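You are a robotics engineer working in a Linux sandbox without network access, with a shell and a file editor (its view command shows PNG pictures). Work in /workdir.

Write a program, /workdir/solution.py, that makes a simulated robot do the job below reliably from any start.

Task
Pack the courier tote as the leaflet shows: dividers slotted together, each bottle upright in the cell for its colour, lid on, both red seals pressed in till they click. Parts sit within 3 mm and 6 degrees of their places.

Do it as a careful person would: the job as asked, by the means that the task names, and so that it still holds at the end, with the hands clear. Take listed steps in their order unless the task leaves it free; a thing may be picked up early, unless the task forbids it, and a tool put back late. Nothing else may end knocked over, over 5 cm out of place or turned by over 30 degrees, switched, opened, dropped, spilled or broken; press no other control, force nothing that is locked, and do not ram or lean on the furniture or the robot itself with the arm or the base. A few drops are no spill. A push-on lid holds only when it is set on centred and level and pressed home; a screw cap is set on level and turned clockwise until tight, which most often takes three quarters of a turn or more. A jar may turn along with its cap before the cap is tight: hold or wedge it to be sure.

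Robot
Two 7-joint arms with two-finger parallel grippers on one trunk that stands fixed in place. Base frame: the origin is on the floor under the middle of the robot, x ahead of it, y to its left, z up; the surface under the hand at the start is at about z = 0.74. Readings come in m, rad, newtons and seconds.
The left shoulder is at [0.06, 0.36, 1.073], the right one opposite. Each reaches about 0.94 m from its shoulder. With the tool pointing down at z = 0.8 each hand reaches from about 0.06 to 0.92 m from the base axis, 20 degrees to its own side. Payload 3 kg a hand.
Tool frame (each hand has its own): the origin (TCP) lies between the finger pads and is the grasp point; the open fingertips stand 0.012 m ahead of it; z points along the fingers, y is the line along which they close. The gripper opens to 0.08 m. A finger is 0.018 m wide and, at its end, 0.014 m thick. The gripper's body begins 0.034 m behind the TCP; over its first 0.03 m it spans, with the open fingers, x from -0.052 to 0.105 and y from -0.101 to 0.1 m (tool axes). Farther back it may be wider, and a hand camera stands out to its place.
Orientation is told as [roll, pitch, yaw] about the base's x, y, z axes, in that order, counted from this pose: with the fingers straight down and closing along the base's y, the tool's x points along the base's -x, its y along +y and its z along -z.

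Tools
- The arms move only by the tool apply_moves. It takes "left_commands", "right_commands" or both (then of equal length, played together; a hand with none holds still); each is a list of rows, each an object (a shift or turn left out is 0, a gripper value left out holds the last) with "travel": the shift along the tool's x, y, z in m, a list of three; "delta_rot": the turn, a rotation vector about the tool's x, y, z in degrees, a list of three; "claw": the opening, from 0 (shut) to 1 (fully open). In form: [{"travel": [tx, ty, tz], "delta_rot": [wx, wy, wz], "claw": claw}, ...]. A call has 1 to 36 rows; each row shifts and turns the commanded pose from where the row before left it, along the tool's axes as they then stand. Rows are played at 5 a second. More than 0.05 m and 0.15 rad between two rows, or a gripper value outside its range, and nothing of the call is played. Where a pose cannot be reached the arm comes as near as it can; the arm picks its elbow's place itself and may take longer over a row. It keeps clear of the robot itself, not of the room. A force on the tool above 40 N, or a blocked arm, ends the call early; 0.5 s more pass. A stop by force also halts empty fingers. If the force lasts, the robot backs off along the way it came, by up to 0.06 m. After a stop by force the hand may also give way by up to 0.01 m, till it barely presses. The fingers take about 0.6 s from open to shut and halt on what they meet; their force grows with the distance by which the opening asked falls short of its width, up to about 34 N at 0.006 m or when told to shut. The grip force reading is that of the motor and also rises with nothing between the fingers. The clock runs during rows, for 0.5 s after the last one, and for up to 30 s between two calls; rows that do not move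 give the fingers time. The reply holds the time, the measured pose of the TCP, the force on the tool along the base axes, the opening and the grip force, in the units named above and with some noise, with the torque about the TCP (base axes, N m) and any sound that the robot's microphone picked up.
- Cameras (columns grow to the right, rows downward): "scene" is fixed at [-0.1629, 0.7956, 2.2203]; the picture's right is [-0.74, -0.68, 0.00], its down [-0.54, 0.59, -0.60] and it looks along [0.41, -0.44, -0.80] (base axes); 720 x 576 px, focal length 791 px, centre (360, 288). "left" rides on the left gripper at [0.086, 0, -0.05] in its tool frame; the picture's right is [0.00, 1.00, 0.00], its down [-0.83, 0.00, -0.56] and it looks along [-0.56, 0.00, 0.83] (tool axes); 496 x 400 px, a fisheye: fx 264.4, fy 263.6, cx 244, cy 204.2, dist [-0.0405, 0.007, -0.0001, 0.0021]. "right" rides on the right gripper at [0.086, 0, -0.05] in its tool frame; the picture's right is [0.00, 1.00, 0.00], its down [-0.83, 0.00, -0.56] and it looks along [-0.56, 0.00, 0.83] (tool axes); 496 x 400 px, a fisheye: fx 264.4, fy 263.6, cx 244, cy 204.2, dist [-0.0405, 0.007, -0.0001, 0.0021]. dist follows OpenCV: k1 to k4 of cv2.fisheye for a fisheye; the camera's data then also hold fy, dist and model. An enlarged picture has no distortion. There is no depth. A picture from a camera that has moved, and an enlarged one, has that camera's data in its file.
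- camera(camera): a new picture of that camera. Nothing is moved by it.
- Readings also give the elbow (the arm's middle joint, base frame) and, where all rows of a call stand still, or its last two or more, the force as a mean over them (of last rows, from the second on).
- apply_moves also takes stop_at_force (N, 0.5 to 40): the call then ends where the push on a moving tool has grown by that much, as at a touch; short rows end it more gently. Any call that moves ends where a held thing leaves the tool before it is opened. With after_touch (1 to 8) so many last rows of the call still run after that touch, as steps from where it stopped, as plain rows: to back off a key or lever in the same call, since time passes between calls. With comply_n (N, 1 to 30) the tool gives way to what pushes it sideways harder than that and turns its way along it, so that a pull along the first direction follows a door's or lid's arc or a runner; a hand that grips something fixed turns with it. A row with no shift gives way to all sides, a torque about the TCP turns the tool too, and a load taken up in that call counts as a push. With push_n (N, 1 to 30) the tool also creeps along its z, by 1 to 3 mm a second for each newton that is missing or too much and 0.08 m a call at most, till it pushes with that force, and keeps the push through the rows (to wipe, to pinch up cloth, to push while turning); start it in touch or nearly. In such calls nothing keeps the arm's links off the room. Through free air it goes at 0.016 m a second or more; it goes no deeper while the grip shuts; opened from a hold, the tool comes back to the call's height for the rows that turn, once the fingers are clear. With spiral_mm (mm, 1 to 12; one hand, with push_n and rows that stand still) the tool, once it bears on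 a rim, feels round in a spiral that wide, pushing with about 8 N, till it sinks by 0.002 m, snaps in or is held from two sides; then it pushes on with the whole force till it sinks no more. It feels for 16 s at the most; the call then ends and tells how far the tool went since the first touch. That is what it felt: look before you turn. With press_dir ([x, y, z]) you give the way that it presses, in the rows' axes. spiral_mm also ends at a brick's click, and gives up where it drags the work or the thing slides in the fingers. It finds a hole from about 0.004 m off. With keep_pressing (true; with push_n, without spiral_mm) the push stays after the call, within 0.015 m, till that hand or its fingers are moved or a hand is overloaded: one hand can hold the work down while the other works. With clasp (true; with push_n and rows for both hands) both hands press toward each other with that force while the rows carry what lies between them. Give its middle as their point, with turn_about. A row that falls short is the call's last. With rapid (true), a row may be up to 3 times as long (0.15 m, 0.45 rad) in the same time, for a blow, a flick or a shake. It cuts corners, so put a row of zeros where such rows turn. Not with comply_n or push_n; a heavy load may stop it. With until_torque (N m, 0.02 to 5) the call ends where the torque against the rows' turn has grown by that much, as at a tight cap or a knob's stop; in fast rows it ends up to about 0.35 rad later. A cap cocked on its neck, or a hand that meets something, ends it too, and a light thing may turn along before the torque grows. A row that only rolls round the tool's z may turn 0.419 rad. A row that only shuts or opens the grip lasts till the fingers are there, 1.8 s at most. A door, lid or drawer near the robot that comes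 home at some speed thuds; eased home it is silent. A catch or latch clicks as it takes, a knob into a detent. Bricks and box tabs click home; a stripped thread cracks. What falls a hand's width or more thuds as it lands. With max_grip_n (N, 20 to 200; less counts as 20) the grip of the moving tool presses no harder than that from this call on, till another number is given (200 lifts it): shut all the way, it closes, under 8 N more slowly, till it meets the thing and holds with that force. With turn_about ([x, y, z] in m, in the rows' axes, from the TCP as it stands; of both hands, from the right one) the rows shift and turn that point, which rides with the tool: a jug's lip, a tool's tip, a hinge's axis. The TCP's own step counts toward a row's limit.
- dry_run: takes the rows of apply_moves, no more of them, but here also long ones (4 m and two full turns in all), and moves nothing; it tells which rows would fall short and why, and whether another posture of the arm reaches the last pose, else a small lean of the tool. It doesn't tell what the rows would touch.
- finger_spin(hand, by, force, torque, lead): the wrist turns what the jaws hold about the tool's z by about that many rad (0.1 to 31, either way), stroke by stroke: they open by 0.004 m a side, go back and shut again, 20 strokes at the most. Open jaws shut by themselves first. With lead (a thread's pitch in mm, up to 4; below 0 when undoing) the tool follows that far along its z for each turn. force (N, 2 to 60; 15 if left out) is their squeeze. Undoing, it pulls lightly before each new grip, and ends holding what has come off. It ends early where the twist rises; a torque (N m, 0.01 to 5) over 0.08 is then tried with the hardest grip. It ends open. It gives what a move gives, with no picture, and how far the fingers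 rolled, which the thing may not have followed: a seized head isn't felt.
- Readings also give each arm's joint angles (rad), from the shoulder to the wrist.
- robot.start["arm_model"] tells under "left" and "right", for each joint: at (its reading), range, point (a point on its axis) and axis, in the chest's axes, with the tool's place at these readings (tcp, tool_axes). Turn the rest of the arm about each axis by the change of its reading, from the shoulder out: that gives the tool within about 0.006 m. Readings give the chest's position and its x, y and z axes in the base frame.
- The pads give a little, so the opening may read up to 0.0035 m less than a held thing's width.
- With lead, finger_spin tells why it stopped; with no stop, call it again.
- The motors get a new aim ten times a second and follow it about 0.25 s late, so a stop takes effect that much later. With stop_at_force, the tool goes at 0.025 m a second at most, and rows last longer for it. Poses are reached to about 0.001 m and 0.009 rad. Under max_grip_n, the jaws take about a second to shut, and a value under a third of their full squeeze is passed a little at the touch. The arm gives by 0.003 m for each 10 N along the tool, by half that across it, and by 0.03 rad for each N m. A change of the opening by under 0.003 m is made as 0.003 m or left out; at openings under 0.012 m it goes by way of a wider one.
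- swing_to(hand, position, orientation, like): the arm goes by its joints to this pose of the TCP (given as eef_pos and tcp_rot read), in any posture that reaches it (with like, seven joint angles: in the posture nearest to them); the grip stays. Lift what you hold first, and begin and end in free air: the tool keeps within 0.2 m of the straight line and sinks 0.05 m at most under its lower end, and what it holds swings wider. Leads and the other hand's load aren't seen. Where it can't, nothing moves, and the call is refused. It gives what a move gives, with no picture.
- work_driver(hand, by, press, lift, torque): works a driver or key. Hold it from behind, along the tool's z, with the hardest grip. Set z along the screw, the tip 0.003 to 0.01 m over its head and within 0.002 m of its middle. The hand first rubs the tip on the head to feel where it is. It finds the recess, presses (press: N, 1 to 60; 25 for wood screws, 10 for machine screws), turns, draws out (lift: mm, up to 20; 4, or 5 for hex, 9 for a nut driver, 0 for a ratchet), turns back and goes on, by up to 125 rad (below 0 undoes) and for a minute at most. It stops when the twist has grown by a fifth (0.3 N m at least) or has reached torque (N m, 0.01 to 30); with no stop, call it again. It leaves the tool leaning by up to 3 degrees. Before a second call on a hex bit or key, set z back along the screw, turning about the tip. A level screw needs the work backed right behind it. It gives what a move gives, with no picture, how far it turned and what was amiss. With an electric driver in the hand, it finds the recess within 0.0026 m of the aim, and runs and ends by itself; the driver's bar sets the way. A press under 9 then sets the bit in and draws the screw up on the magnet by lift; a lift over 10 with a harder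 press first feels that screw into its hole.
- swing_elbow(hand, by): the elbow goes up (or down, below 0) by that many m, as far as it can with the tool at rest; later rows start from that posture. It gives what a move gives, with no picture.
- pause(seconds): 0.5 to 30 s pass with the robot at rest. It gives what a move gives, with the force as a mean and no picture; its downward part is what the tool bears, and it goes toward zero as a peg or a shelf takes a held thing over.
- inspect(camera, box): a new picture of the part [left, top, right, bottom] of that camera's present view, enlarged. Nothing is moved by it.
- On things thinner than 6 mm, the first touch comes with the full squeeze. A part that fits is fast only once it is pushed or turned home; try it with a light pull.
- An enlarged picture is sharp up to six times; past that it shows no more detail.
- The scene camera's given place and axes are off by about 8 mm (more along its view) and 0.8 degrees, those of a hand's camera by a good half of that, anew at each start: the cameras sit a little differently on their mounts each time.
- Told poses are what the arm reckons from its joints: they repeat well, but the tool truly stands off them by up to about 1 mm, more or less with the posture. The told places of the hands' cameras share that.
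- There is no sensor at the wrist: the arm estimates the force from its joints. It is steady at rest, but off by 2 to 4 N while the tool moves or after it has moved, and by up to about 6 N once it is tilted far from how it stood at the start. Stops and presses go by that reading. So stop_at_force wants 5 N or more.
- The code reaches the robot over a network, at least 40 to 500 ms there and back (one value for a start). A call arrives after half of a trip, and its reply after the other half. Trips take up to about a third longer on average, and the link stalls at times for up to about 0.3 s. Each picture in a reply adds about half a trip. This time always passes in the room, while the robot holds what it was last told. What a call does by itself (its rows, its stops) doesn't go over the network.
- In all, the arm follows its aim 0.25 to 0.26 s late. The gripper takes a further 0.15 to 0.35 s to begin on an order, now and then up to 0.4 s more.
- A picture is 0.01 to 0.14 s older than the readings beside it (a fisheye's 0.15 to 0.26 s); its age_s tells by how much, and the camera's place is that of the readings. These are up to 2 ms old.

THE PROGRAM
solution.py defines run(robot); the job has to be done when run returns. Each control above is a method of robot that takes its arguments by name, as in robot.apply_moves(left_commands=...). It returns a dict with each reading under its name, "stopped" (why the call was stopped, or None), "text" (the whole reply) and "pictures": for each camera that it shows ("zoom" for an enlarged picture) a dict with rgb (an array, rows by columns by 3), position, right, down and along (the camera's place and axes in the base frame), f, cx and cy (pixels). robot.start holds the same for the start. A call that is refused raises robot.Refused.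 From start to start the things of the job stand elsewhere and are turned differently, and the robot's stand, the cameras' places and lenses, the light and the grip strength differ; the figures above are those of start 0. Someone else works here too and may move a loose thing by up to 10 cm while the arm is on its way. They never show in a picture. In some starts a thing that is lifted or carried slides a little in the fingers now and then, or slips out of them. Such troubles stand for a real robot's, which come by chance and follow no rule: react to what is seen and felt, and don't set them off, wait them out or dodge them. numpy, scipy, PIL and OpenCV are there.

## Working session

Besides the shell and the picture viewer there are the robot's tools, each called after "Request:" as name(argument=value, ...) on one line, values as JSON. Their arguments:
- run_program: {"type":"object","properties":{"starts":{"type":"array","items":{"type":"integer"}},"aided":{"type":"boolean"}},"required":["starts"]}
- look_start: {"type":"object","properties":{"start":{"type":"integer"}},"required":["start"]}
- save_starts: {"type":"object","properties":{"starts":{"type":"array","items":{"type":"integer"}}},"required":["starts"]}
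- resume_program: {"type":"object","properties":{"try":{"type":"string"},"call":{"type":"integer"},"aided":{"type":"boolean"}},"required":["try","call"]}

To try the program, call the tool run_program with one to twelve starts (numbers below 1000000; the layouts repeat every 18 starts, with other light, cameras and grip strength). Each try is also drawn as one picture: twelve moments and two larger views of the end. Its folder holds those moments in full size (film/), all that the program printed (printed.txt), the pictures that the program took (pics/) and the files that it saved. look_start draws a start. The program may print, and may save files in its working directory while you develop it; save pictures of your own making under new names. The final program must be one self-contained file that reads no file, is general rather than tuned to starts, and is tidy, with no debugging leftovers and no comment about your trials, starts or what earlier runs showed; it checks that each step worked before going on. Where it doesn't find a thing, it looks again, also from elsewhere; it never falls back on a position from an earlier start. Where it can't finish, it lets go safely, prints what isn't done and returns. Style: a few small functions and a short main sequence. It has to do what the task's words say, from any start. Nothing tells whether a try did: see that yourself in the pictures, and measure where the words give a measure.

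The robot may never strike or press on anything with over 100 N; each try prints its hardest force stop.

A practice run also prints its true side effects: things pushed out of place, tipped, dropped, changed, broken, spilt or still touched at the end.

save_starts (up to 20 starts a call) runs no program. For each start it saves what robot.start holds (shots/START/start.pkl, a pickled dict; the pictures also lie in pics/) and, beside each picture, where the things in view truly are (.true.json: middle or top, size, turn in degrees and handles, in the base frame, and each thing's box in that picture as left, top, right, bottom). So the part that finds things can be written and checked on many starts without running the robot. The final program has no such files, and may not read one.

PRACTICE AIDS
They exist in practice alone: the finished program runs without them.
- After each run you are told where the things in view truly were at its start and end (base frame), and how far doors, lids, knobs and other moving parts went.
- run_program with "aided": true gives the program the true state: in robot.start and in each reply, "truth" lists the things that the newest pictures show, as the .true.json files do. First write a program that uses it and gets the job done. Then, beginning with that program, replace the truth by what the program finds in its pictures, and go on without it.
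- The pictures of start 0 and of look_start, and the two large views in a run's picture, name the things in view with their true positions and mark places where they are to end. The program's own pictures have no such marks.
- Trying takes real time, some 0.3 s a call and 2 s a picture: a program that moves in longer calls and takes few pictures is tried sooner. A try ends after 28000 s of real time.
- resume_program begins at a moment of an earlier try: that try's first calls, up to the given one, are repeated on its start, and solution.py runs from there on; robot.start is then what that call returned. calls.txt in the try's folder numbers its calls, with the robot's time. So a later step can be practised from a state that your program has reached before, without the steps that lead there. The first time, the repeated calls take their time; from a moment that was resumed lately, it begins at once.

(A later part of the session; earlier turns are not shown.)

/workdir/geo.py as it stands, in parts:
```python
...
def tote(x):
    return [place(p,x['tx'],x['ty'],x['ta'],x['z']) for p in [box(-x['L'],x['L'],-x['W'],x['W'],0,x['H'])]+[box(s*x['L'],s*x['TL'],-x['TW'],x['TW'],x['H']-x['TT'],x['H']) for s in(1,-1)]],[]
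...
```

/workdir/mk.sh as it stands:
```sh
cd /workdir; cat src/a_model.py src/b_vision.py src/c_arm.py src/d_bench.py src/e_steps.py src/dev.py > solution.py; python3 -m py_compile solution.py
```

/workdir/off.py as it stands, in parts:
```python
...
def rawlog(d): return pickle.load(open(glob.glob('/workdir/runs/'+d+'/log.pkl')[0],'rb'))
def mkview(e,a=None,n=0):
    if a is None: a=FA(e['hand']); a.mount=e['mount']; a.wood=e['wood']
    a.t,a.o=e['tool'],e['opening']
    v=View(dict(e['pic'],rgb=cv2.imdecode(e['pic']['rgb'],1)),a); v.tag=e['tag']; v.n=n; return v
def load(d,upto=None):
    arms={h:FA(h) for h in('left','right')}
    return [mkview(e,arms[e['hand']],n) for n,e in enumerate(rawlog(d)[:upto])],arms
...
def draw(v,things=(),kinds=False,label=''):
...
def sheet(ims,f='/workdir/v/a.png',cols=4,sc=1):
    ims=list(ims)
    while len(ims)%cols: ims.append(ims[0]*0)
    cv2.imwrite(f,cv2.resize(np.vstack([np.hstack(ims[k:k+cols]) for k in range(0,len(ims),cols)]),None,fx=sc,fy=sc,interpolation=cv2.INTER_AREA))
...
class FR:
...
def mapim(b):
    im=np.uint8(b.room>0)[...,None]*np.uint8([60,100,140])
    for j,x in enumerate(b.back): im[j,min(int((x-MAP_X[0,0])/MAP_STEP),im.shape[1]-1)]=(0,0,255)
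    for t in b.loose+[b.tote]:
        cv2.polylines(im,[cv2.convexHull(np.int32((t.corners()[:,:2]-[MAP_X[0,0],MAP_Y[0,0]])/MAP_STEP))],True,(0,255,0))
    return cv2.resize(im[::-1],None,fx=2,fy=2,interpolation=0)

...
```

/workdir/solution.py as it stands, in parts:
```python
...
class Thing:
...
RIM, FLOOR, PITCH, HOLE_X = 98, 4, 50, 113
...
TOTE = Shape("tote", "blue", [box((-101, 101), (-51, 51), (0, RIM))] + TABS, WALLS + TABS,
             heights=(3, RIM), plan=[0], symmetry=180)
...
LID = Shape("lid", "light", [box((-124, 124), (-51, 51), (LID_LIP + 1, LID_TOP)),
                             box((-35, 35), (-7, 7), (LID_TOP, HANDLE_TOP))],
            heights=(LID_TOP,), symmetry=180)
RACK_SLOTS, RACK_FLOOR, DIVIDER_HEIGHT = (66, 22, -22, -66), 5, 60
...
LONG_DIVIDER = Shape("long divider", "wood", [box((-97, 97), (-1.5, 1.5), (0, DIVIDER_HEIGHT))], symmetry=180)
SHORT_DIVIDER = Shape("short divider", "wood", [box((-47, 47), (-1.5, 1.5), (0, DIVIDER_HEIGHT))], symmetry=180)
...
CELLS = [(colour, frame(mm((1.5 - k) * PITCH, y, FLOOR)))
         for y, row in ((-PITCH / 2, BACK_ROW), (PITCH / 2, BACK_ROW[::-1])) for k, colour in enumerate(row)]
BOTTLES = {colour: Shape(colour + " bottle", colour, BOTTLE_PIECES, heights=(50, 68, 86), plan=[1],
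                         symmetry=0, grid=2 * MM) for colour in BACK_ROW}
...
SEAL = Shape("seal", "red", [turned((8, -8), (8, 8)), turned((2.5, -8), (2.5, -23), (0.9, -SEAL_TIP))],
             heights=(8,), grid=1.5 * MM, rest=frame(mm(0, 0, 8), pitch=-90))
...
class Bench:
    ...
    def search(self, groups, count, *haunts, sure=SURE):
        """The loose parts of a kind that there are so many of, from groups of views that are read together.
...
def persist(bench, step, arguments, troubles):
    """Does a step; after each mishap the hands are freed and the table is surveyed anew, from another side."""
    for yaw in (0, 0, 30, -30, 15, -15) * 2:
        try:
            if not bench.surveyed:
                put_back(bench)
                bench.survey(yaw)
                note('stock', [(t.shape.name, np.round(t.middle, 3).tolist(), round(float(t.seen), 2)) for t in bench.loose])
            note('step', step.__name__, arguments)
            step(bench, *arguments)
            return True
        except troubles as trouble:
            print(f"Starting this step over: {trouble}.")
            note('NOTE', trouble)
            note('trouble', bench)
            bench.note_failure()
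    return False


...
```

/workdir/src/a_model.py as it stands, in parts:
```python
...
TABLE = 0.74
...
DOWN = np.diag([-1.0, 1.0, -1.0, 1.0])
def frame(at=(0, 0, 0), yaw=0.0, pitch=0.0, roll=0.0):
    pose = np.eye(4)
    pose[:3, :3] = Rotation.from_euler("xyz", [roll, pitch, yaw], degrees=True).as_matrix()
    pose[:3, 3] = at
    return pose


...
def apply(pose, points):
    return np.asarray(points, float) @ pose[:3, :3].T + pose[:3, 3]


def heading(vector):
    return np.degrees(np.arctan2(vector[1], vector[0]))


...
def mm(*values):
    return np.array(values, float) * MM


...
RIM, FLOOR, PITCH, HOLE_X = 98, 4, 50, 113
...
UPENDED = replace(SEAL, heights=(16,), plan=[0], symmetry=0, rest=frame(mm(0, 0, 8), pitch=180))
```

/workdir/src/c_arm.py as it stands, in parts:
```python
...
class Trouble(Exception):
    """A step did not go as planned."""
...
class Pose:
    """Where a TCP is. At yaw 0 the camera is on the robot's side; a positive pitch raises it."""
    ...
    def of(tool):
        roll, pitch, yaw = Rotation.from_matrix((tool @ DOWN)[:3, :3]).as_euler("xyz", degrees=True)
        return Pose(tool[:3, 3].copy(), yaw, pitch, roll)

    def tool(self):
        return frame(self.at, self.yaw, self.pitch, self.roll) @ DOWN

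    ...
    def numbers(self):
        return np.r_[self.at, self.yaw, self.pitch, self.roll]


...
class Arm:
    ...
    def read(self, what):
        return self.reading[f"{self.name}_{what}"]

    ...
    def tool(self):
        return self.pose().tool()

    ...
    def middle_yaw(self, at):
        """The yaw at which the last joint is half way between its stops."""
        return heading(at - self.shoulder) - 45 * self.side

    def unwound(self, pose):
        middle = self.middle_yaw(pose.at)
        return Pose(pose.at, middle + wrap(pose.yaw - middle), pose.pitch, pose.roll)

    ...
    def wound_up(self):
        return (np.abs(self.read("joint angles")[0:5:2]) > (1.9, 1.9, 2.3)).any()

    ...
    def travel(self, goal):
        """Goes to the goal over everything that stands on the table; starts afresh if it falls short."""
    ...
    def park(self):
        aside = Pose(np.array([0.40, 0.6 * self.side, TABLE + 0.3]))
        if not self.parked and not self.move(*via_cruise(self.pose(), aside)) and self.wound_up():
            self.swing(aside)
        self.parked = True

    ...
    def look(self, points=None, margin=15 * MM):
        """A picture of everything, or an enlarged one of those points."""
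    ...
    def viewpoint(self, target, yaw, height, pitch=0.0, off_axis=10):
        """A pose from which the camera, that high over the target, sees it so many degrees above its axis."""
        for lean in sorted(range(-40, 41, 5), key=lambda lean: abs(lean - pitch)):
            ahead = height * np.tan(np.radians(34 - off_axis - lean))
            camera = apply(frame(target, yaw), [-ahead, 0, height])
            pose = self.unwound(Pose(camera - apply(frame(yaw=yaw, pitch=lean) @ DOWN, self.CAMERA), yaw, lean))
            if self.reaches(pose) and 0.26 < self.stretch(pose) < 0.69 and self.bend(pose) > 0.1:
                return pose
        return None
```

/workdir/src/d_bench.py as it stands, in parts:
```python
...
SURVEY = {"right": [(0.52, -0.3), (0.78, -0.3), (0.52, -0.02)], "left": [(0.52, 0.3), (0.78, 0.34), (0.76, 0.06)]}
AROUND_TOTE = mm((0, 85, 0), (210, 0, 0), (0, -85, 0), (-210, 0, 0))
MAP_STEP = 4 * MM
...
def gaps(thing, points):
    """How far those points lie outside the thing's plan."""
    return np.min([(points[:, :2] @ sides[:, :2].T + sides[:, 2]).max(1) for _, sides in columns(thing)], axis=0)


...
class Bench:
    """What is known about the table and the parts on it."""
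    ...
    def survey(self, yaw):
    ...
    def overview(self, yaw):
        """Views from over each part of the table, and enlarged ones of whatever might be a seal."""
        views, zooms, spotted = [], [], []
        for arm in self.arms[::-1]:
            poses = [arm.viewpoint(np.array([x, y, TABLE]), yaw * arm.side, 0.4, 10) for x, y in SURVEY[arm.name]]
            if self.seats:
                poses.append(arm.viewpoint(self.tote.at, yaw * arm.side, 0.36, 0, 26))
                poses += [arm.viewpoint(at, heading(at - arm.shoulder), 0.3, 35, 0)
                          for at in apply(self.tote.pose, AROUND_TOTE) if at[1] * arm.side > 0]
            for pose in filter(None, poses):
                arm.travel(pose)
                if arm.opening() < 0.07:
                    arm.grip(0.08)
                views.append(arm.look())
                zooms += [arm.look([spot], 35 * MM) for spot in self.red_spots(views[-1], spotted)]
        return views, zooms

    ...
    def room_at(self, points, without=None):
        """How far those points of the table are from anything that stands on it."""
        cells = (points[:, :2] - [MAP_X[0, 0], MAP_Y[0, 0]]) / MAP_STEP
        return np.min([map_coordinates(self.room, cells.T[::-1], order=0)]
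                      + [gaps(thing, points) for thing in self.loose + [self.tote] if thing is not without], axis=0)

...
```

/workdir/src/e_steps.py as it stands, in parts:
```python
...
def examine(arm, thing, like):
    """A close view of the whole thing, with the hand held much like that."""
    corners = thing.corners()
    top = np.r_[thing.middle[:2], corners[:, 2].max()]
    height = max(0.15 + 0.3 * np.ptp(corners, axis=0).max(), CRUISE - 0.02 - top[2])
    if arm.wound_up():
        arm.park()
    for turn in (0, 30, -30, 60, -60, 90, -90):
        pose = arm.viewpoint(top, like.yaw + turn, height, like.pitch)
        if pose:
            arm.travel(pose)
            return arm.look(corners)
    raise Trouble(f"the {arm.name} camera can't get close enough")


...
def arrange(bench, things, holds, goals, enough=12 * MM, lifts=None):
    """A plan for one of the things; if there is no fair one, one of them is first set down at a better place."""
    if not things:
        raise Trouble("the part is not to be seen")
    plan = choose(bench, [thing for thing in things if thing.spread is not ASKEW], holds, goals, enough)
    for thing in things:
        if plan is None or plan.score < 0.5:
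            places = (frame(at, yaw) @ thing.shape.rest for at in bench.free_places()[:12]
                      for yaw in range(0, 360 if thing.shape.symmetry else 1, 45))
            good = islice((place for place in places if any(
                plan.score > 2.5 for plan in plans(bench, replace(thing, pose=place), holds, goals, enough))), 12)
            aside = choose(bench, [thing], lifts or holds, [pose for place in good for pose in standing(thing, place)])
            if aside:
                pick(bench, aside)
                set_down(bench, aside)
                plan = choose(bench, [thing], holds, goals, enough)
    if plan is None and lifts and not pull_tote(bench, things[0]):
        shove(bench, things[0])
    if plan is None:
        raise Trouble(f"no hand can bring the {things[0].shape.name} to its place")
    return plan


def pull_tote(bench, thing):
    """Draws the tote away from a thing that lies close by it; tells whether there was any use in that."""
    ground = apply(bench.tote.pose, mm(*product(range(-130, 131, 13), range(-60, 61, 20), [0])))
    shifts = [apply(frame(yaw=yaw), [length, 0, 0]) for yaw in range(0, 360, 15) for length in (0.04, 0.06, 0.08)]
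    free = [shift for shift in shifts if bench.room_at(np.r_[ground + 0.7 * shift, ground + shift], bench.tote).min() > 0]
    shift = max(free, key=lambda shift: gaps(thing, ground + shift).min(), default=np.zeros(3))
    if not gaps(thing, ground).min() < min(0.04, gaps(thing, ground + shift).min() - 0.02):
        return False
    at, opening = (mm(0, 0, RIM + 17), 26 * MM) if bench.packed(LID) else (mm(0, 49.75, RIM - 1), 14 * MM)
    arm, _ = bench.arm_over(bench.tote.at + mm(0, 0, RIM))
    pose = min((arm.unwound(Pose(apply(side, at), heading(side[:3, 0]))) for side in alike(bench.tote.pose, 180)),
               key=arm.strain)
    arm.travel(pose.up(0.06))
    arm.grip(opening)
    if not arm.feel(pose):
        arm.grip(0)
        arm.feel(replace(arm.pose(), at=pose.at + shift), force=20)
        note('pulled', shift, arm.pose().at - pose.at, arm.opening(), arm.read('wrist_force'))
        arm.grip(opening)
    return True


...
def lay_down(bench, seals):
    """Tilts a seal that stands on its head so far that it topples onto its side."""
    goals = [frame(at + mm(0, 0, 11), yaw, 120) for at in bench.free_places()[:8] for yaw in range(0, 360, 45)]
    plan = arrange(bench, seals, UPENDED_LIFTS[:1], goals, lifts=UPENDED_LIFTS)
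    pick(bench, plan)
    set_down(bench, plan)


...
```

```bash
cd /workdir && python3 - <<'E'
def sub(p,a,b):
    s=open(p).read(); assert s.count(a)==1,(p,a,s.count(a)); open(p,'w').write(s.replace(a,b))
c='src/c_arm.py'; d='src/d_bench.py'; e='src/e_steps.py'
sub(c,'''        for lean in sorted(range(-40, 41, 5), key=lambda lean: abs(lean - pitch)):
            ahead = height * np.tan(np.radians(34 - off_axis - lean))
            camera = apply(frame(target, yaw), [-ahead, 0, height])
            pose = self.unwound(Pose(camera - apply(frame(yaw=yaw, pitch=lean) @ DOWN, self.CAMERA), yaw, lean))
''','''        leans = sorted(range(-40, 41, 5), key=lambda lean: abs(lean - pitch))
        for way, lean in product(yaw + np.array([0, 30, -30, 60, -60, 90, -90]), leans):
            ahead = height * np.tan(np.radians(34 - off_axis - lean))
            camera = apply(frame(target, way), [-ahead, 0, height])
            pose = self.unwound(Pose(camera - apply(frame(yaw=way, pitch=lean) @ DOWN, self.CAMERA), way, lean))
''')
sub(e,'''    if arm.wound_up():
        arm.park()
    for turn in (0, 30, -30, 60, -60, 90, -90):
        pose = arm.viewpoint(top, like.yaw + turn, height, like.pitch)
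        if pose:
            arm.travel(pose)
            return arm.look(corners)
    raise Trouble(f"the {arm.name} camera can't get close enough")
''','''    pose = arm.viewpoint(top, like.yaw, height, like.pitch)
    if pose is None:
        raise Trouble(f"the {arm.name} camera can't get close enough")
    if arm.wound_up():
        arm.park()
    arm.travel(pose)
    return arm.look(corners)
''')
sub(d,"mm((0, 85, 0), (210, 0, 0), (0, -85, 0), (-210, 0, 0))","mm((0, 70, 0), (140, 0, 0), (0, -70, 0), (-140, 0, 0))")
sub(d,"arm.viewpoint(at, heading(at - arm.shoulder), 0.3, 35, 0)","arm.viewpoint(at, heading(self.tote.at - at) + yaw, 0.3, 15, 5)")
E
sh mk.sh; python3 - <<'E'
import sys; sys.path.insert(0,'/workdir')
from off import *
b=Bench(FR(0))
for x,y,yaw in ((0.686,0.077,89),(0.504,0.058,124),(0.509,-0.095,-17),(0.678,0.151,-93),(0.577,-0.025,177),(0.535,0,69)):
    T=frame((x,y,TABLE),yaw)
    for at in apply(T,AROUND_TOTE):
        arm=b.left if at[1]>0 else b.right
        p=arm.viewpoint(at,heading(T[:3,3]-at),0.3,15,5)
        print(np.round(at[:2],2),arm.name,p and (np.round(p.at,2),round(p.yaw),p.pitch,np.round(apply(np.linalg.inv(T)@p.tool(),arm.CAMERA),2)))
    top=T[:3,3]+mm(0,0,RIM)
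    for arm in b.arms:
        print([(lambda p:p and (round((p.yaw-arm.middle_yaw(top))*arm.side),p.pitch))(arm.viewpoint(top, arm.middle_yaw(top) + turn * arm.side, height, pitch)) for turn, height, pitch in ((100, 0.23, 0), (35, 0.3, 15), (-35, 0.2, 0), (-100, 0.25, 0), (0, 0.22, -20))])
E
```

```text
[0.62 0.08] left (array([0.61, 0.08, 0.97]), -1, 15, array([0.  , 0.14, 0.3 ]))
[0.69 0.22] left (array([0.69, 0.22, 0.97]), -91, 15, array([ 0.21, -0.  ,  0.3 ]))
[0.76 0.08] left (array([0.76, 0.08, 0.97]), -181, 15, array([-0.  , -0.14,  0.3 ]))
[ 0.68 -0.06] right (array([ 0.68, -0.07,  0.97]), 89, 15, array([-0.21, -0.  ,  0.3 ]))
[(100, 0), (35, 10), (-35, 0), (-100, 0), (0, -20)]
[(100, 0), (35, 0), (-35, 0), (-100, 5), (0, -20)]
[0.45 0.02] left (array([0.44, 0.02, 0.97]), 34, 15, array([0.  , 0.14, 0.3 ]))
[0.43 0.17] left (array([0.42, 0.18, 0.97]), -56, 15, array([0.21, 0.  , 0.3 ]))
[0.56 0.1 ] left (array([0.57, 0.1 , 0.97]), -146, 15, array([-0.  , -0.14,  0.3 ]))
[ 0.58 -0.06] right (array([ 0.58, -0.06,  0.97]), 124, 15, array([-0.21,  0.  ,  0.3 ]))
[(100, 0), (35, 15), (-35, 0), (-100, 0), (0, -20)]
[(100, 0), (35, 15), (-35, 0), (-100, 0), (0, -20)]
[ 0.53 -0.03] right (array([ 0.53, -0.02,  0.97]), 223, 15, array([0.04, 0.13, 0.3 ]))
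[ 0.64 -0.14] right (array([ 0.65, -0.14,  0.97]), 163, 15, array([0.21, 0.  , 0.3 ]))
[ 0.49 -0.16] right (array([ 0.49, -0.17,  0.97]), 73, 15, array([ 0.  , -0.14,  0.3 ]))
[ 0.38 -0.05] right (array([ 0.37, -0.05,  0.97]), -17, 15, array([-0.21, -0.  ,  0.3 ]))
[(100, 0), (35, 15), (-35, 0), (-100, 0), (0, -20)]
[(100, 0), (35, 15), (-35, 0), (-100, 0), (0, -20)]
[0.75 0.15] left (array([0.75, 0.15, 0.97]), -183, 15, array([-0.  ,  0.14,  0.3 ]))
[0.67 0.01] left (array([0.67, 0.01, 0.97]), 57, 15, array([ 0.2 , -0.04,  0.3 ]))
[0.61 0.15] left (array([0.6 , 0.15, 0.97]), -3, 15, array([-0.  , -0.14,  0.3 ]))
[0.69 0.29] left (array([0.69, 0.3 , 0.97]), -93, 15, array([-0.21,  0.  ,  0.3 ]))
[(100, 0), (35, 15), (-35, 0), (-100, 0), (0, -20)]
[(100, -10), (35, -5), (-65, 20), (-100, 10), (0, -20)]
[ 0.57 -0.09] right (array([ 0.57, -0.1 ,  0.97]), 87, 15, array([-0.  ,  0.14,  0.3 ]))
[ 0.44 -0.02] right (array([ 0.43, -0.02,  0.97]), -3, 15, array([ 0.21, -0.  ,  0.3 ]))
[0.58 0.04] left (array([0.58, 0.05, 0.97]), -93, 15, array([ 0.  , -0.14,  0.3 ]))
[ 0.72 -0.03] right (array([ 0.72, -0.03,  0.97]), 177, 15, array([-0.21, -0.  ,  0.3 ]))
[(100, 0), (35, 15), (-35, 0), (-100, 0), (0, -20)]
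[(100, 0), (35, 15), (-35, 0), (-100, 0), (0, -20)]
[0.47 0.03] left (array([0.47, 0.03, 0.97]), -21, 15, array([0.  , 0.14, 0.3 ]))
[0.59 0.13] left (array([0.59, 0.14, 0.97]), -111, 15, array([0.21, 0.  , 0.3 ]))
[ 0.6  -0.03] right (array([ 0.6 , -0.03,  0.97]), 159, 15, array([-0.  , -0.14,  0.3 ]))
[ 0.48 -0.13] right (array([ 0.48, -0.14,  0.97]), 69, 15, array([-0.21, -0.  ,  0.3 ]))
[(100, 0), (35, 15), (-35, 0), (-100, 0), (0, -20)]
[(100, 0), (35, 15), (-35, 0), (-100, 0), (0, -20)]
```

```bash
cd /workdir && cat > mkres.py <<'E'
# python3 mkres.py RUN_start steps_done [extra.py] : solution.py that resumes with that many steps packed
import sys,re,ast,os,pickle,numpy as np
from off import *
run,done=sys.argv[1],int(sys.argv[2]); L=rawlog(run); s=int(run.split('start')[1])
mounts={e['hand']:e['mount'].tolist() for e in L}; wood={e['hand']:e['wood'].tolist() for e in L if e['wood'] is not None}
m=[re.search(r'measure #\d+ tote (\[.*?\]) yaw (\S+)',l) for l in open('runs/'+run+'/trace.txt')]; m=[x for x in m if x][-1]
st=FR(s).start; lens={h:{k:v for k,v in next(e['pic'] for e in L if e['hand']==h and 'dist' in e['pic']).items() if k in('f','cx','cy')} for h in mounts}
os.system('sh mk.sh')
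open('solution.py','a').write(f'''
_Bench=Bench; _steps=steps
def Bench(robot):
    robot.start=dict(robot.start, arm_model={ {h:{'point':st['arm_model'][h]['point']} for h in mounts} }, pictures={{h:dict(l,rgb=np.zeros((400,496,3))) for h,l in {lens}.items()}})
    robot.start["chest position"]={list(st['chest position'])}
    for h,j in { {h:st[h+'_joint angles'] for h in mounts} }.items(): robot.start[h+'_joint angles']=j
    b=_Bench(robot); b.calibrated=True
    for a in b.arms: a.mount=np.array({mounts}[a.name]); a.wood=np.float32({wood}[a.name]); a.reading=robot.pause(seconds=0.5)
    b.tote=Thing(TOTE,frame(np.array({m[1]})/1000,{m[2]}))
    parts=[(LONG_DIVIDER,frame(mm(0,0,FLOOR)))]+[(SHORT_DIVIDER,frame(mm(x,0,FLOOR),90)) for x in(-50,0,50)]+[(BOTTLES[c],seat) for c,seat in CELLS]+[(LID,frame(mm(0,0,92)))]+[(SEAL,frame(mm(113,0,109)))]
    b.seats=[Thing(*p) for p in parts[:{done}]]; b.slots=list(RACK_SLOTS[{done}:])
    if '_prepare' in globals(): _prepare(b)
    return b
def steps(): return list(_steps())[{done}:]
'''+(open(sys.argv[3]).read() if len(sys.argv)>3 else ''))
E
python3 mkres.py 015_start40 14 && python3 -m py_compile solution.py && sed -n 686,691p runs/015_start40/calls.txt | cut -c1-200; sed -n 680,685p runs/015_start36/calls.txt | cut -c1-200
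```

```text
686 1202.6 s apply_moves
687 1204.4 s apply_moves
688 1209.1 s apply_moves
689 1210.5 s pause
690 1210.8 s camera
691 1212.4 s pause
680 1127.2 s apply_moves
681 1130.5 s apply_moves
682 1132.1 s apply_moves
683 1134.0 s apply_moves
684 1135.3 s pause
685 1135.5 s inspect
```

Request:
resume_program(try="015_start40", call=689, aided=true)

```text
start 40: the program ran to its end; ended at 2636 s after 711 calls; force stops 0; side effects: none; picture: runs/016_start40/film.png
truly, at the start (base frame, m): courier tote middle [0.535, -0.002, 0.789], turned 69.0 degrees; long divider middle [0.741, 0.245, 0.775], turned -90.0 degrees; short divider middle [0.609, 0.245, 0.775], turned -90.0 degrees; short divider middle [0.653, 0.245, 0.775], turned -90.0 degrees; short divider middle [0.697, 0.245, 0.775], turned -90.0 degrees; green bottle middle [0.722, -0.17, 0.783], turned -106.0 degrees; green bottle middle [0.788, -0.332, 0.783], turned 65.0 degrees; orange bottle middle [0.553, -0.352, 0.783], turned -172.0 degrees; orange bottle middle [0.775, -0.266, 0.783], turned -120.0 degrees; purple bottle middle [0.546, -0.445, 0.783], turned -22.0 degrees; purple bottle middle [0.594, -0.274, 0.783], turned -172.0 degrees; pink bottle middle [0.675, -0.399, 0.783], turned -44.0 degrees; pink bottle middle [0.603, -0.189, 0.783], turned -82.0 degrees; tote lid middle [0.826, -0.029, 0.753], turned -87.0 degrees; red seal middle [0.676, 0.346, 0.748], turned -40.0 degrees; red seal middle [0.68, -0.052, 0.748], turned 5.0 degrees
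truly, at the end (base frame, m): courier tote middle [0.537, 0.001, 0.789], turned 69.0 degrees; tote lid middle [0.537, 0.001, 0.845], turned -111.0 degrees; red seal middle [0.503, -0.109, 0.758], turned 139.0 degrees; red seal middle [0.577, 0.106, 0.839], turned -23.0 degrees; green bush middle [0.6, -0.54, 0.746], turned -90.0 degrees; unwinder base middle [0.66, -0.7, 0.795], turned -90.0 degrees; guide spool middle [0.61, -0.86, 0.766], turned -90.0 degrees; grey platter middle [0.71, -0.51, 0.754], turned -90.0 degrees
Starting this step over: no hand can bring the seal to its place.
Starting this step over: no hand can bring the seal to its place.
Starting this step over: no hand can bring the seal to its place.
Starting this step over: no hand can bring the seal to its place.
Starting this step over: no hand can bring the seal to its place.
Starting this step over: no hand can bring the seal to its place.
Starting this step over: no hand can bring the seal to its place.
Starting this step over: no hand can bring the seal to its place.
Starting this step over: no hand can bring the seal to its place.
Starting this step over: no hand can bring the seal to its place.
Starting this step over: no hand can bring the seal to its place.
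Starting this step over: no hand can bring the seal to its place.
Not done: seal
sim 2636 s, cpu 3859 s, 711 calls, 356 views
```

```bash
cd /workdir; grep -v joints runs/016_start40/trace.txt | head -12 | cut -c1-220; cat > t33.py <<'E'
from off import *
exec(open('src/e_steps.py').read())
def note(kind,*a):
    if kind=='plan': print('  plan',a[0].arm.name,'%.2f'%a[0].score,np.round(a[1].numbers(),3),np.round(a[2].numbers(),3))
    else: print(kind,*a)
def state(run,t0,t1,tote,done):
    L=rawlog(run); vs=[mkview(e,n=n) for n,e in enumerate(L) if t0<e['t']<=t1]; sv=[v for v in vs if 'dist' in v.lens]
    b=Bench(FR(int(run.split('start')[1]))); b.calibrated=True; b.tote=Thing(TOTE,frame((*tote[:2],TABLE),tote[2]))
    parts=[(LONG_DIVIDER,frame(mm(0,0,FLOOR)))]+[(SHORT_DIVIDER,frame(mm(x,0,FLOOR),90)) for x in(-50,0,50)]+[(BOTTLES[c],seat) for c,seat in CELLS]+[(LID,frame(mm(0,0,92)))]+[(SEAL,frame(mm(113,0,109)))]
    b.seats=[Thing(*p) for p in parts[:done]]; b.slots=list(RACK_SLOTS[done:])
    b.overview=lambda yaw:(sv,[v for v in vs if 'dist' not in v.lens]); t=time.time(); b.survey(0); print('survey',time.time()-t,len(sv),len(vs))
    print([(t.shape.name,np.round(t.middle,3).tolist(),round(t.seen,2)) for t in b.loose])
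    return b,sv
Arm.can_follow=lambda s,p:True; Arm.travel=Arm.grip=lambda s,p:None; Arm.feel=lambda s,p,**k:False
if __name__=='__main__':
    t1=float(next(l for l in open('runs/016_start40/trace.txt') if ' stock ' in l).split()[0])
    b,sv=state('016_start40',0,t1,(0.536,0.001,69),14)
    cv2.imwrite('v/b.png',mapim(b)); sheet([draw(v) for v in sv],sc=0.7)
    t=time.time(); print(pull_tote(b,b.of(UPENDED)[0]),time.time()-t)
    pickle.dump((b.tote,b.loose,b.seats,b.room,b.back),open('/tmp/b40.pkl','wb'))
E
python3 t33.py
```

```text
1283.2 stock [('rack', [0.676, 0.225, 0.753], 1.01), ('seal', [0.502, -0.109, 0.758], 0.92)]
1283.2 ===== call 57 press_seal (-113,)
1298.9 measure #27 lid [536.6, 1.6, 832.0] yaw 68.89 moved [0.3, 0.0, 0.0] 0.03 seen 0.97 TRUE tote lid [537.0, 1.0, 845.0] yaw -111.0 tilt 0 z [0.832, 0.859]
1298.9 NOTE no hand can bring the seal to its place
1399.5 stock [('rack', [0.676, 0.226, 0.753], 0.99), ('seal', [0.502, -0.109, 0.758], 0.94)]
1399.5 ===== call 114 press_seal (-113,)
1413.4 measure #55 lid [536.4, 1.9, 832.0] yaw 68.91 moved [0.0, 0.2, 0.0] 0.05 seen 0.98 TRUE tote lid [537.0, 1.0, 845.0] yaw -111.0 tilt 0 z [0.832, 0.859]
1413.4 NOTE no hand can bring the seal to its place
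1517.7 stock [('rack', [0.676, 0.225, 0.753], 1.01), ('seal', [0.502, -0.109, 0.758], 0.9)]
1517.7 ===== call 173 press_seal (-113,)
1531.8 measure #85 lid [536.8, 1.7, 832.0] yaw 68.89 moved [0.7, 0.0, 0.0] 0.11 seen 0.97 TRUE tote lid [537.0, 1.0, 845.0] yaw -111.0 tilt 0 z [0.832, 0.859]
1531.8 NOTE no hand can bring the seal to its place
survey 10.383284330368042 12 27
[('rack', [0.676, 0.225, 0.753], np.float64(1.01)), ('seal', [0.502, -0.109, 0.758], np.float64(0.92))]
False 0.028752565383911133
```

View /workdir/v/b.png

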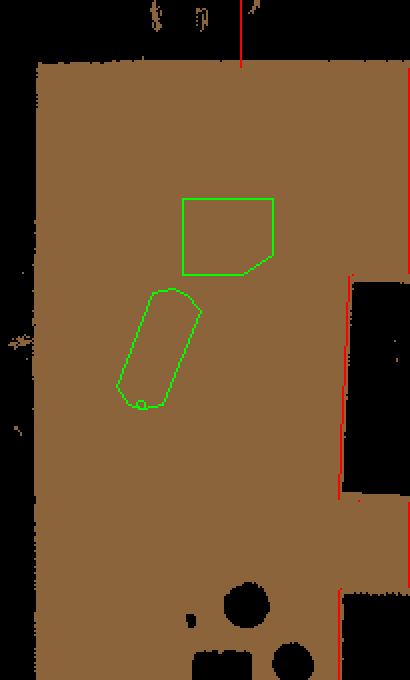

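```bash
cd /workdir && python3 - <<'E'
def sub(p,a,b):
    s=open(p).read(); assert s.count(a)==1,(p,a,s.count(a)); open(p,'w').write(s.replace(a,b))
e='src/e_steps.py'
s=open(e).read(); i=s.index('    ground = apply(bench.tote.pose, mm(*product'); j=s.index('    at, opening = ')
s=s[:i]+'''    ground = apply(bench.tote.pose, mm(*product(np.linspace(-101, 101, 21), np.linspace(-51, 51, 11), [0])))
    shifts = [apply(frame(yaw=yaw), [length, 0, 0]) for length in np.arange(0.04, 0.13, 0.02) for yaw in range(0, 360, 10)]
    free = [shift for shift in shifts if all(bench.room_at(ground + share * shift, bench.tote).min() > 0.01 * share
                                             for share in (0.25, 0.5, 0.75, 1))]
    shift = max(free, key=lambda shift: min(gaps(thing, ground + shift).min(), 0.07), default=np.zeros(3))
    if not gaps(thing, ground).min() < min(0.05, gaps(thing, ground + shift).min() - 0.02):
        return False
'''+s[j:]
open(e,'w').write(s)
sub(e,"not pull_tote(bench, things[0]):","not pull_tote(bench, things[0]) and things[0].shape.symmetry:")
E
cat > t34.py <<'E'
from t33 import *
b=Bench(FR(40)); b.tote,b.loose,b.seats,b.room,b.back=pickle.load(open('/tmp/b40.pkl','rb'))
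b.loose[-1].shape=UPENDED; b.seats[-2].shape=LID
t=time.time(); print(pull_tote(b,b.of(UPENDED)[0]),time.time()-t)
t=time.time()
try: lay_down(b,b.of(UPENDED))
except Trouble as x: print(x)
print(time.time()-t)
b.tote.pose=frame((-0.09,0.05,0))@b.tote.pose
def pick(b,p): pass
def set_down(b,p): pass
import t33; t33.pick=pick; t33.set_down=set_down
t=time.time(); lay_down(b,b.of(UPENDED)); print(time.time()-t)
import timeit; print(timeit.timeit(lambda:frame((0,0,0),10,20,0),number=1000))
E
sed -i 's/__main__/__main__/' t33.py; python3 t34.py
```

```text
pulled [-0.05        0.08660254  0.        ] [0.01195371 0.16920338 0.2184    ] 0.0799 [0.0, 0.0, 0.0]
True 0.1569805145263672
pulled [-0.05        0.08660254  0.        ] [0.01195371 0.16920338 0.2184    ] 0.0799 [0.0, 0.0, 0.0]
no hand can bring the seal to its place
7.398863315582275
  plan right 4.33 [ 0.504 -0.109  0.757  0.    42.     0.   ] [ 6.52e-01 -4.30e-02  7.57e-01  9.00e+01 -1.80e+01  0.00e+00]
0.8923983573913574
0.012665448997722706
```

```bash
cd /workdir && python3 mkres.py 015_start40 14 && sed -i 's/(0, 0, 30, -30, 15, -15) \* 2/(0, 0, 30, -30)/' solution.py
```

```text
(no output)
```

Request:
resume_program(try="015_start40", call=689, aided=true)

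```text
start 40: the program ran to its end; ended at 1653 s after 260 calls; force stops 0; side effects: none; picture: runs/017_start40/film.png
truly, at the start (base frame, m): courier tote middle [0.535, -0.002, 0.789], turned 69.0 degrees; long divider middle [0.741, 0.245, 0.775], turned -90.0 degrees; short divider middle [0.609, 0.245, 0.775], turned -90.0 degrees; short divider middle [0.653, 0.245, 0.775], turned -90.0 degrees; short divider middle [0.697, 0.245, 0.775], turned -90.0 degrees; green bottle middle [0.722, -0.17, 0.783], turned -106.0 degrees; green bottle middle [0.788, -0.332, 0.783], turned 65.0 degrees; orange bottle middle [0.553, -0.352, 0.783], turned -172.0 degrees; orange bottle middle [0.775, -0.266, 0.783], turned -120.0 degrees; purple bottle middle [0.546, -0.445, 0.783], turned -22.0 degrees; purple bottle middle [0.594, -0.274, 0.783], turned -172.0 degrees; pink bottle middle [0.675, -0.399, 0.783], turned -44.0 degrees; pink bottle middle [0.603, -0.189, 0.783], turned -82.0 degrees; tote lid middle [0.826, -0.029, 0.753], turned -87.0 degrees; red seal middle [0.676, 0.346, 0.748], turned -40.0 degrees; red seal middle [0.68, -0.052, 0.748], turned 5.0 degrees
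truly, at the end (base frame, m): courier tote middle [0.486, 0.086, 0.789], turned 69.0 degrees; tote lid middle [0.486, 0.087, 0.845], turned -111.0 degrees; red seal middle [0.446, -0.019, 0.839], turned 92.0 degrees; red seal middle [0.526, 0.192, 0.839], turned -23.0 degrees; green bush middle [0.6, -0.54, 0.746], turned -90.0 degrees; unwinder base middle [0.66, -0.7, 0.795], turned -90.0 degrees; guide spool middle [0.61, -0.86, 0.766], turned -90.0 degrees; grey platter middle [0.71, -0.51, 0.754], turned -90.0 degrees
Starting this step over: no hand can bring the seal to its place.
The tote is packed and sealed.
sim 1653 s, cpu 54 s, 260 calls, 96 views
```

```bash
cd /workdir; grep -v joints runs/017_start40/trace.txt | cut -c1-220; python3 mkres.py 015_start36 14 && sed -i 's/(0, 0, 30, -30, 15, -15) \* 2/(0, 0, 30, -30)/' solution.py
```

```text
1282.9 stock [('rack', [0.676, 0.226, 0.753], 1.01), ('seal', [0.502, -0.109, 0.758], 0.85)]
1282.9 ===== call 57 press_seal (-113,)
1299.3 measure #27 lid [536.6, 1.7, 832.0] yaw 68.91 moved [0.2, 0.0, 0.0] 0.06 seen 0.97 TRUE tote lid [537.0, 1.0, 845.0] yaw -111.0 tilt 0 z [0.832, 0.859]
1321.1 pulled [-0.05        0.08660254  0.        ] [-0.05115203  0.08573455 -0.0007    ] 0.0136 [-0.3, -1.2, 0.9]
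1322.2 NOTE no hand can bring the seal to its place
1395.6 stock [('rack', [0.676, 0.226, 0.753], 0.98), ('seal', [0.502, -0.109, 0.758], 0.94)]
1395.6 ===== call 121 press_seal (-113,)
1411.0 measure #54 lid [485.6, 88.1, 832.0] yaw 69.05 moved [0.6, 0.4, 0.0] 0.07 seen 0.97 TRUE tote lid [486.0, 87.0, 845.0] yaw -111.0 tilt 0 z [0.832, 0.859]
1411.0 plan left seal score 4.40 [501.4, -111.0, 757.4] y-120.0 p42.0 r0.0 -> [657.1, -30.9, 757.5] y-135.0 p-18.0 r0.0
1418.4 measure #55 seal [503.2, -109.5, 748.0] yaw 0.00 moved [0.7, -0.3, 0.0] 0.00 seen 0.79 TRUE red seal [503.0, -109.0, 758.0] yaw 139.0 tilt 180 z [0.74, 0.776]
1424.9 measure #56 seal [503.2, -109.5, 748.0] yaw 0.00 moved [0.0, -0.0, 0.0] 0.00 seen 0.80 TRUE red seal [503.0, -109.0, 758.0] yaw 139.0 tilt 180 z [0.74, 0.776]
1431.4 gripped #57 [502.1, -111.5, 756.7] y-120.0 p41.8 r0.1 w 14.8 expect [503.2, -109.5, 758.0] top 776.0 TRUE red seal [503.0, -110.0, 758.0] yaw 139.0 tilt 180 z [0.74, 0.776]
1440.6 brought #58 [656.4, -32.4, 807.4] y-135.2 p-18.1 r0.0 w 14.8 expect [655.2, -33.6, 803.0] top 815.9 TRUE red seal [658.0, -31.0, 807.0] yaw 129.0 tilt 120 z [0.79, 0.824]
1447.2 lowered off [-0.1, 0.4, -1.1] [-0.22, 0.07, 0.0] F [0.1, -0.8, -0.1]
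1461.8 swung left [-0.002, -0.436, -0.59, 2.532, -0.281, 0.995, -0.393]
1527.1 plan left seal score 4.39 [654.8, -32.1, 753.5] y-135.5 p0.0 r0.0 -> [508.0, -228.0, 753.5] y-135.0 p0.0 r0.0
1554.0 measure #85 seal [656.2, -31.7, 748.0] yaw 44.37 moved [1.4, 0.4, 0.0] -0.16 seen 0.99 TRUE red seal [663.0, -25.0, 748.0] yaw 134.0 tilt 91 z [0.738, 0.758]
1560.5 measure #86 seal [656.2, -31.8, 748.0] yaw 44.52 moved [-0.1, -0.2, 0.0] 0.14 seen 0.98 TRUE red seal [663.0, -25.0, 748.0] yaw 134.0 tilt 91 z [0.738, 0.758]
1566.9 gripped #87 [655.7, -32.1, 753.7] y-135.3 p-0.2 r-0.1 w 14.6 expect [660.7, -27.2, 748.0] top 756.0 TRUE red seal [663.0, -25.0, 748.0] yaw 134.0 tilt 91 z [0.739, 0.758]
1575.7 brought #88 [507.0, -228.9, 804.2] y-135.1 p-0.4 r0.1 w 14.6 expect [511.9, -224.0, 798.5] top 806.5 TRUE red seal [514.0, -222.0, 799.0] yaw 135.0 tilt 91 z [0.79, 0.808]
1582.3 lowered off [0.1, -0.0, -0.5] [-0.1, 0.12, 0.29] F [0.3, 0.4, 1.6]
1585.7 plan left seal score 3.42 [506.6, -229.4, 756.4] y-135.0 p42.0 r0.0 -> [453.0, -18.6, 859.0] y-186.0 p-48.0 r0.0
1591.0 measure #89 lid [485.0, 87.7, 832.0] yaw 69.06 moved [-0.0, -0.0, 0.0] 0.03 seen 0.97 TRUE tote lid [486.0, 87.0, 845.0] yaw -111.0 tilt 0 z [0.832, 0.859]
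1596.4 measure #90 seal [507.9, -227.9, 748.0] yaw 45.07 moved [-0.1, 0.1, 0.0] 0.07 seen 0.97 TRUE red seal [515.0, -221.0, 748.0] yaw 135.0 tilt 91 z [0.739, 0.757]
1602.8 measure #91 seal [507.9, -227.9, 748.0] yaw 45.12 moved [-0.1, -0.0, 0.0] 0.05 seen 0.95 TRUE red seal [515.0, -221.0, 748.0] yaw 135.0 tilt 91 z [0.739, 0.757]
1609.3 gripped #92 [506.1, -229.5, 756.3] y-135.0 p41.9 r-0.2 w 14.6 expect [512.3, -223.2, 748.0] top 756.0 TRUE red seal [515.0, -221.0, 748.0] yaw 135.0 tilt 91 z [0.739, 0.758]
1618.9 brought #93 [453.9, -18.8, 899.5] y-186.2 p-48.0 r0.0 w 14.6 expect [445.7, -17.9, 887.1] top 905.1 TRUE red seal [447.0, -18.0, 887.0] yaw 92.0 tilt 1 z [0.869, 0.906]
1618.9 slide 0.3 [-0.2  0.9  0.5] 0.9903846153846154
1626.4 lowered off [-0.1, -0.3, 0.4] [-0.17, 0.05, -0.0] F [0.0, -0.4, -0.6]
1637.2 measure #95 lid [485.5, 87.7, 832.0] yaw 69.07 moved [0.5, -0.0, 0.0] 0.01 seen 0.94 TRUE tote lid [486.0, 87.0, 845.0] yaw -111.0 tilt 0 z [0.832, 0.859]
1647.5   call 258 apply_moves stopped: stopped in row 13 (left hand): the force on the tool changed by as much as was asked; the commanded pose now l []
1647.5 pressed off [0.5, -0.1, 1.9] [-0.34, 0.0, -0.11] F [0.7, 0.5, 0.3]
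1649.1   call 259 apply_moves stopped: None ['heard: snap']
1649.1 pushed 22 [ 0.4457 -0.0178  0.8695] [-2.9, 6.2, 22.6]
```

Request:
resume_program(try="015_start36", call=683, aided=true)

```text
start 36: the program ran to its end; ended at 1589 s after 285 calls; force stops 0; side effects: none; picture: runs/018_start36/film.png
truly, at the start (base frame, m): courier tote middle [0.504, 0.058, 0.789], turned 124.0 degrees; long divider middle [0.7, 0.357, 0.775], turned -91.0 degrees; short divider middle [0.568, 0.359, 0.775], turned -91.0 degrees; short divider middle [0.612, 0.359, 0.775], turned -91.0 degrees; short divider middle [0.656, 0.358, 0.775], turned -91.0 degrees; green bottle middle [0.761, -0.162, 0.783], turned -43.0 degrees; green bottle middle [0.687, -0.119, 0.783], turned 79.0 degrees; orange bottle middle [0.46, -0.136, 0.783], turned 110.0 degrees; orange bottle middle [0.611, -0.15, 0.783], turned 118.0 degrees; purple bottle middle [0.537, -0.293, 0.783], turned 177.0 degrees; purple bottle middle [0.681, -0.051, 0.783], turned 117.0 degrees; pink bottle middle [0.645, -0.224, 0.783], turned 145.0 degrees; pink bottle middle [0.538, -0.195, 0.783], turned 147.0 degrees; tote lid middle [0.755, 0.12, 0.753], turned -90.0 degrees; red seal middle [0.742, 0.415, 0.748], turned -89.0 degrees; red seal middle [0.482, 0.365, 0.748], turned 134.0 degrees
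truly, at the end (base frame, m): courier tote middle [0.504, 0.057, 0.789], turned 124.0 degrees; tote lid middle [0.504, 0.056, 0.845], turned -56.0 degrees; red seal middle [0.44, 0.15, 0.84], turned 51.0 degrees; red seal middle [0.568, -0.037, 0.839], turned -139.0 degrees; guide spool middle [0.56, -0.71, 0.766], turned -90.0 degrees; unwinder base middle [0.61, -0.55, 0.795], turned -90.0 degrees; green bush middle [0.55, -0.39, 0.746], turned -90.0 degrees; narrow label roll middle [0.67, -0.73, 0.76], turned -90.0 degrees; red brake ring middle [0.73, -0.6, 0.745], turned -90.0 degrees; slotted block middle [0.633, 0.338, 0.753], turned -91.0 degrees
Starting this step over: the seal is not where it was.
Starting this step over: it found no way there; nothing moved.
The tote is packed and sealed.
sim 1589 s, cpu 46 s, 284 calls, 106 views
```

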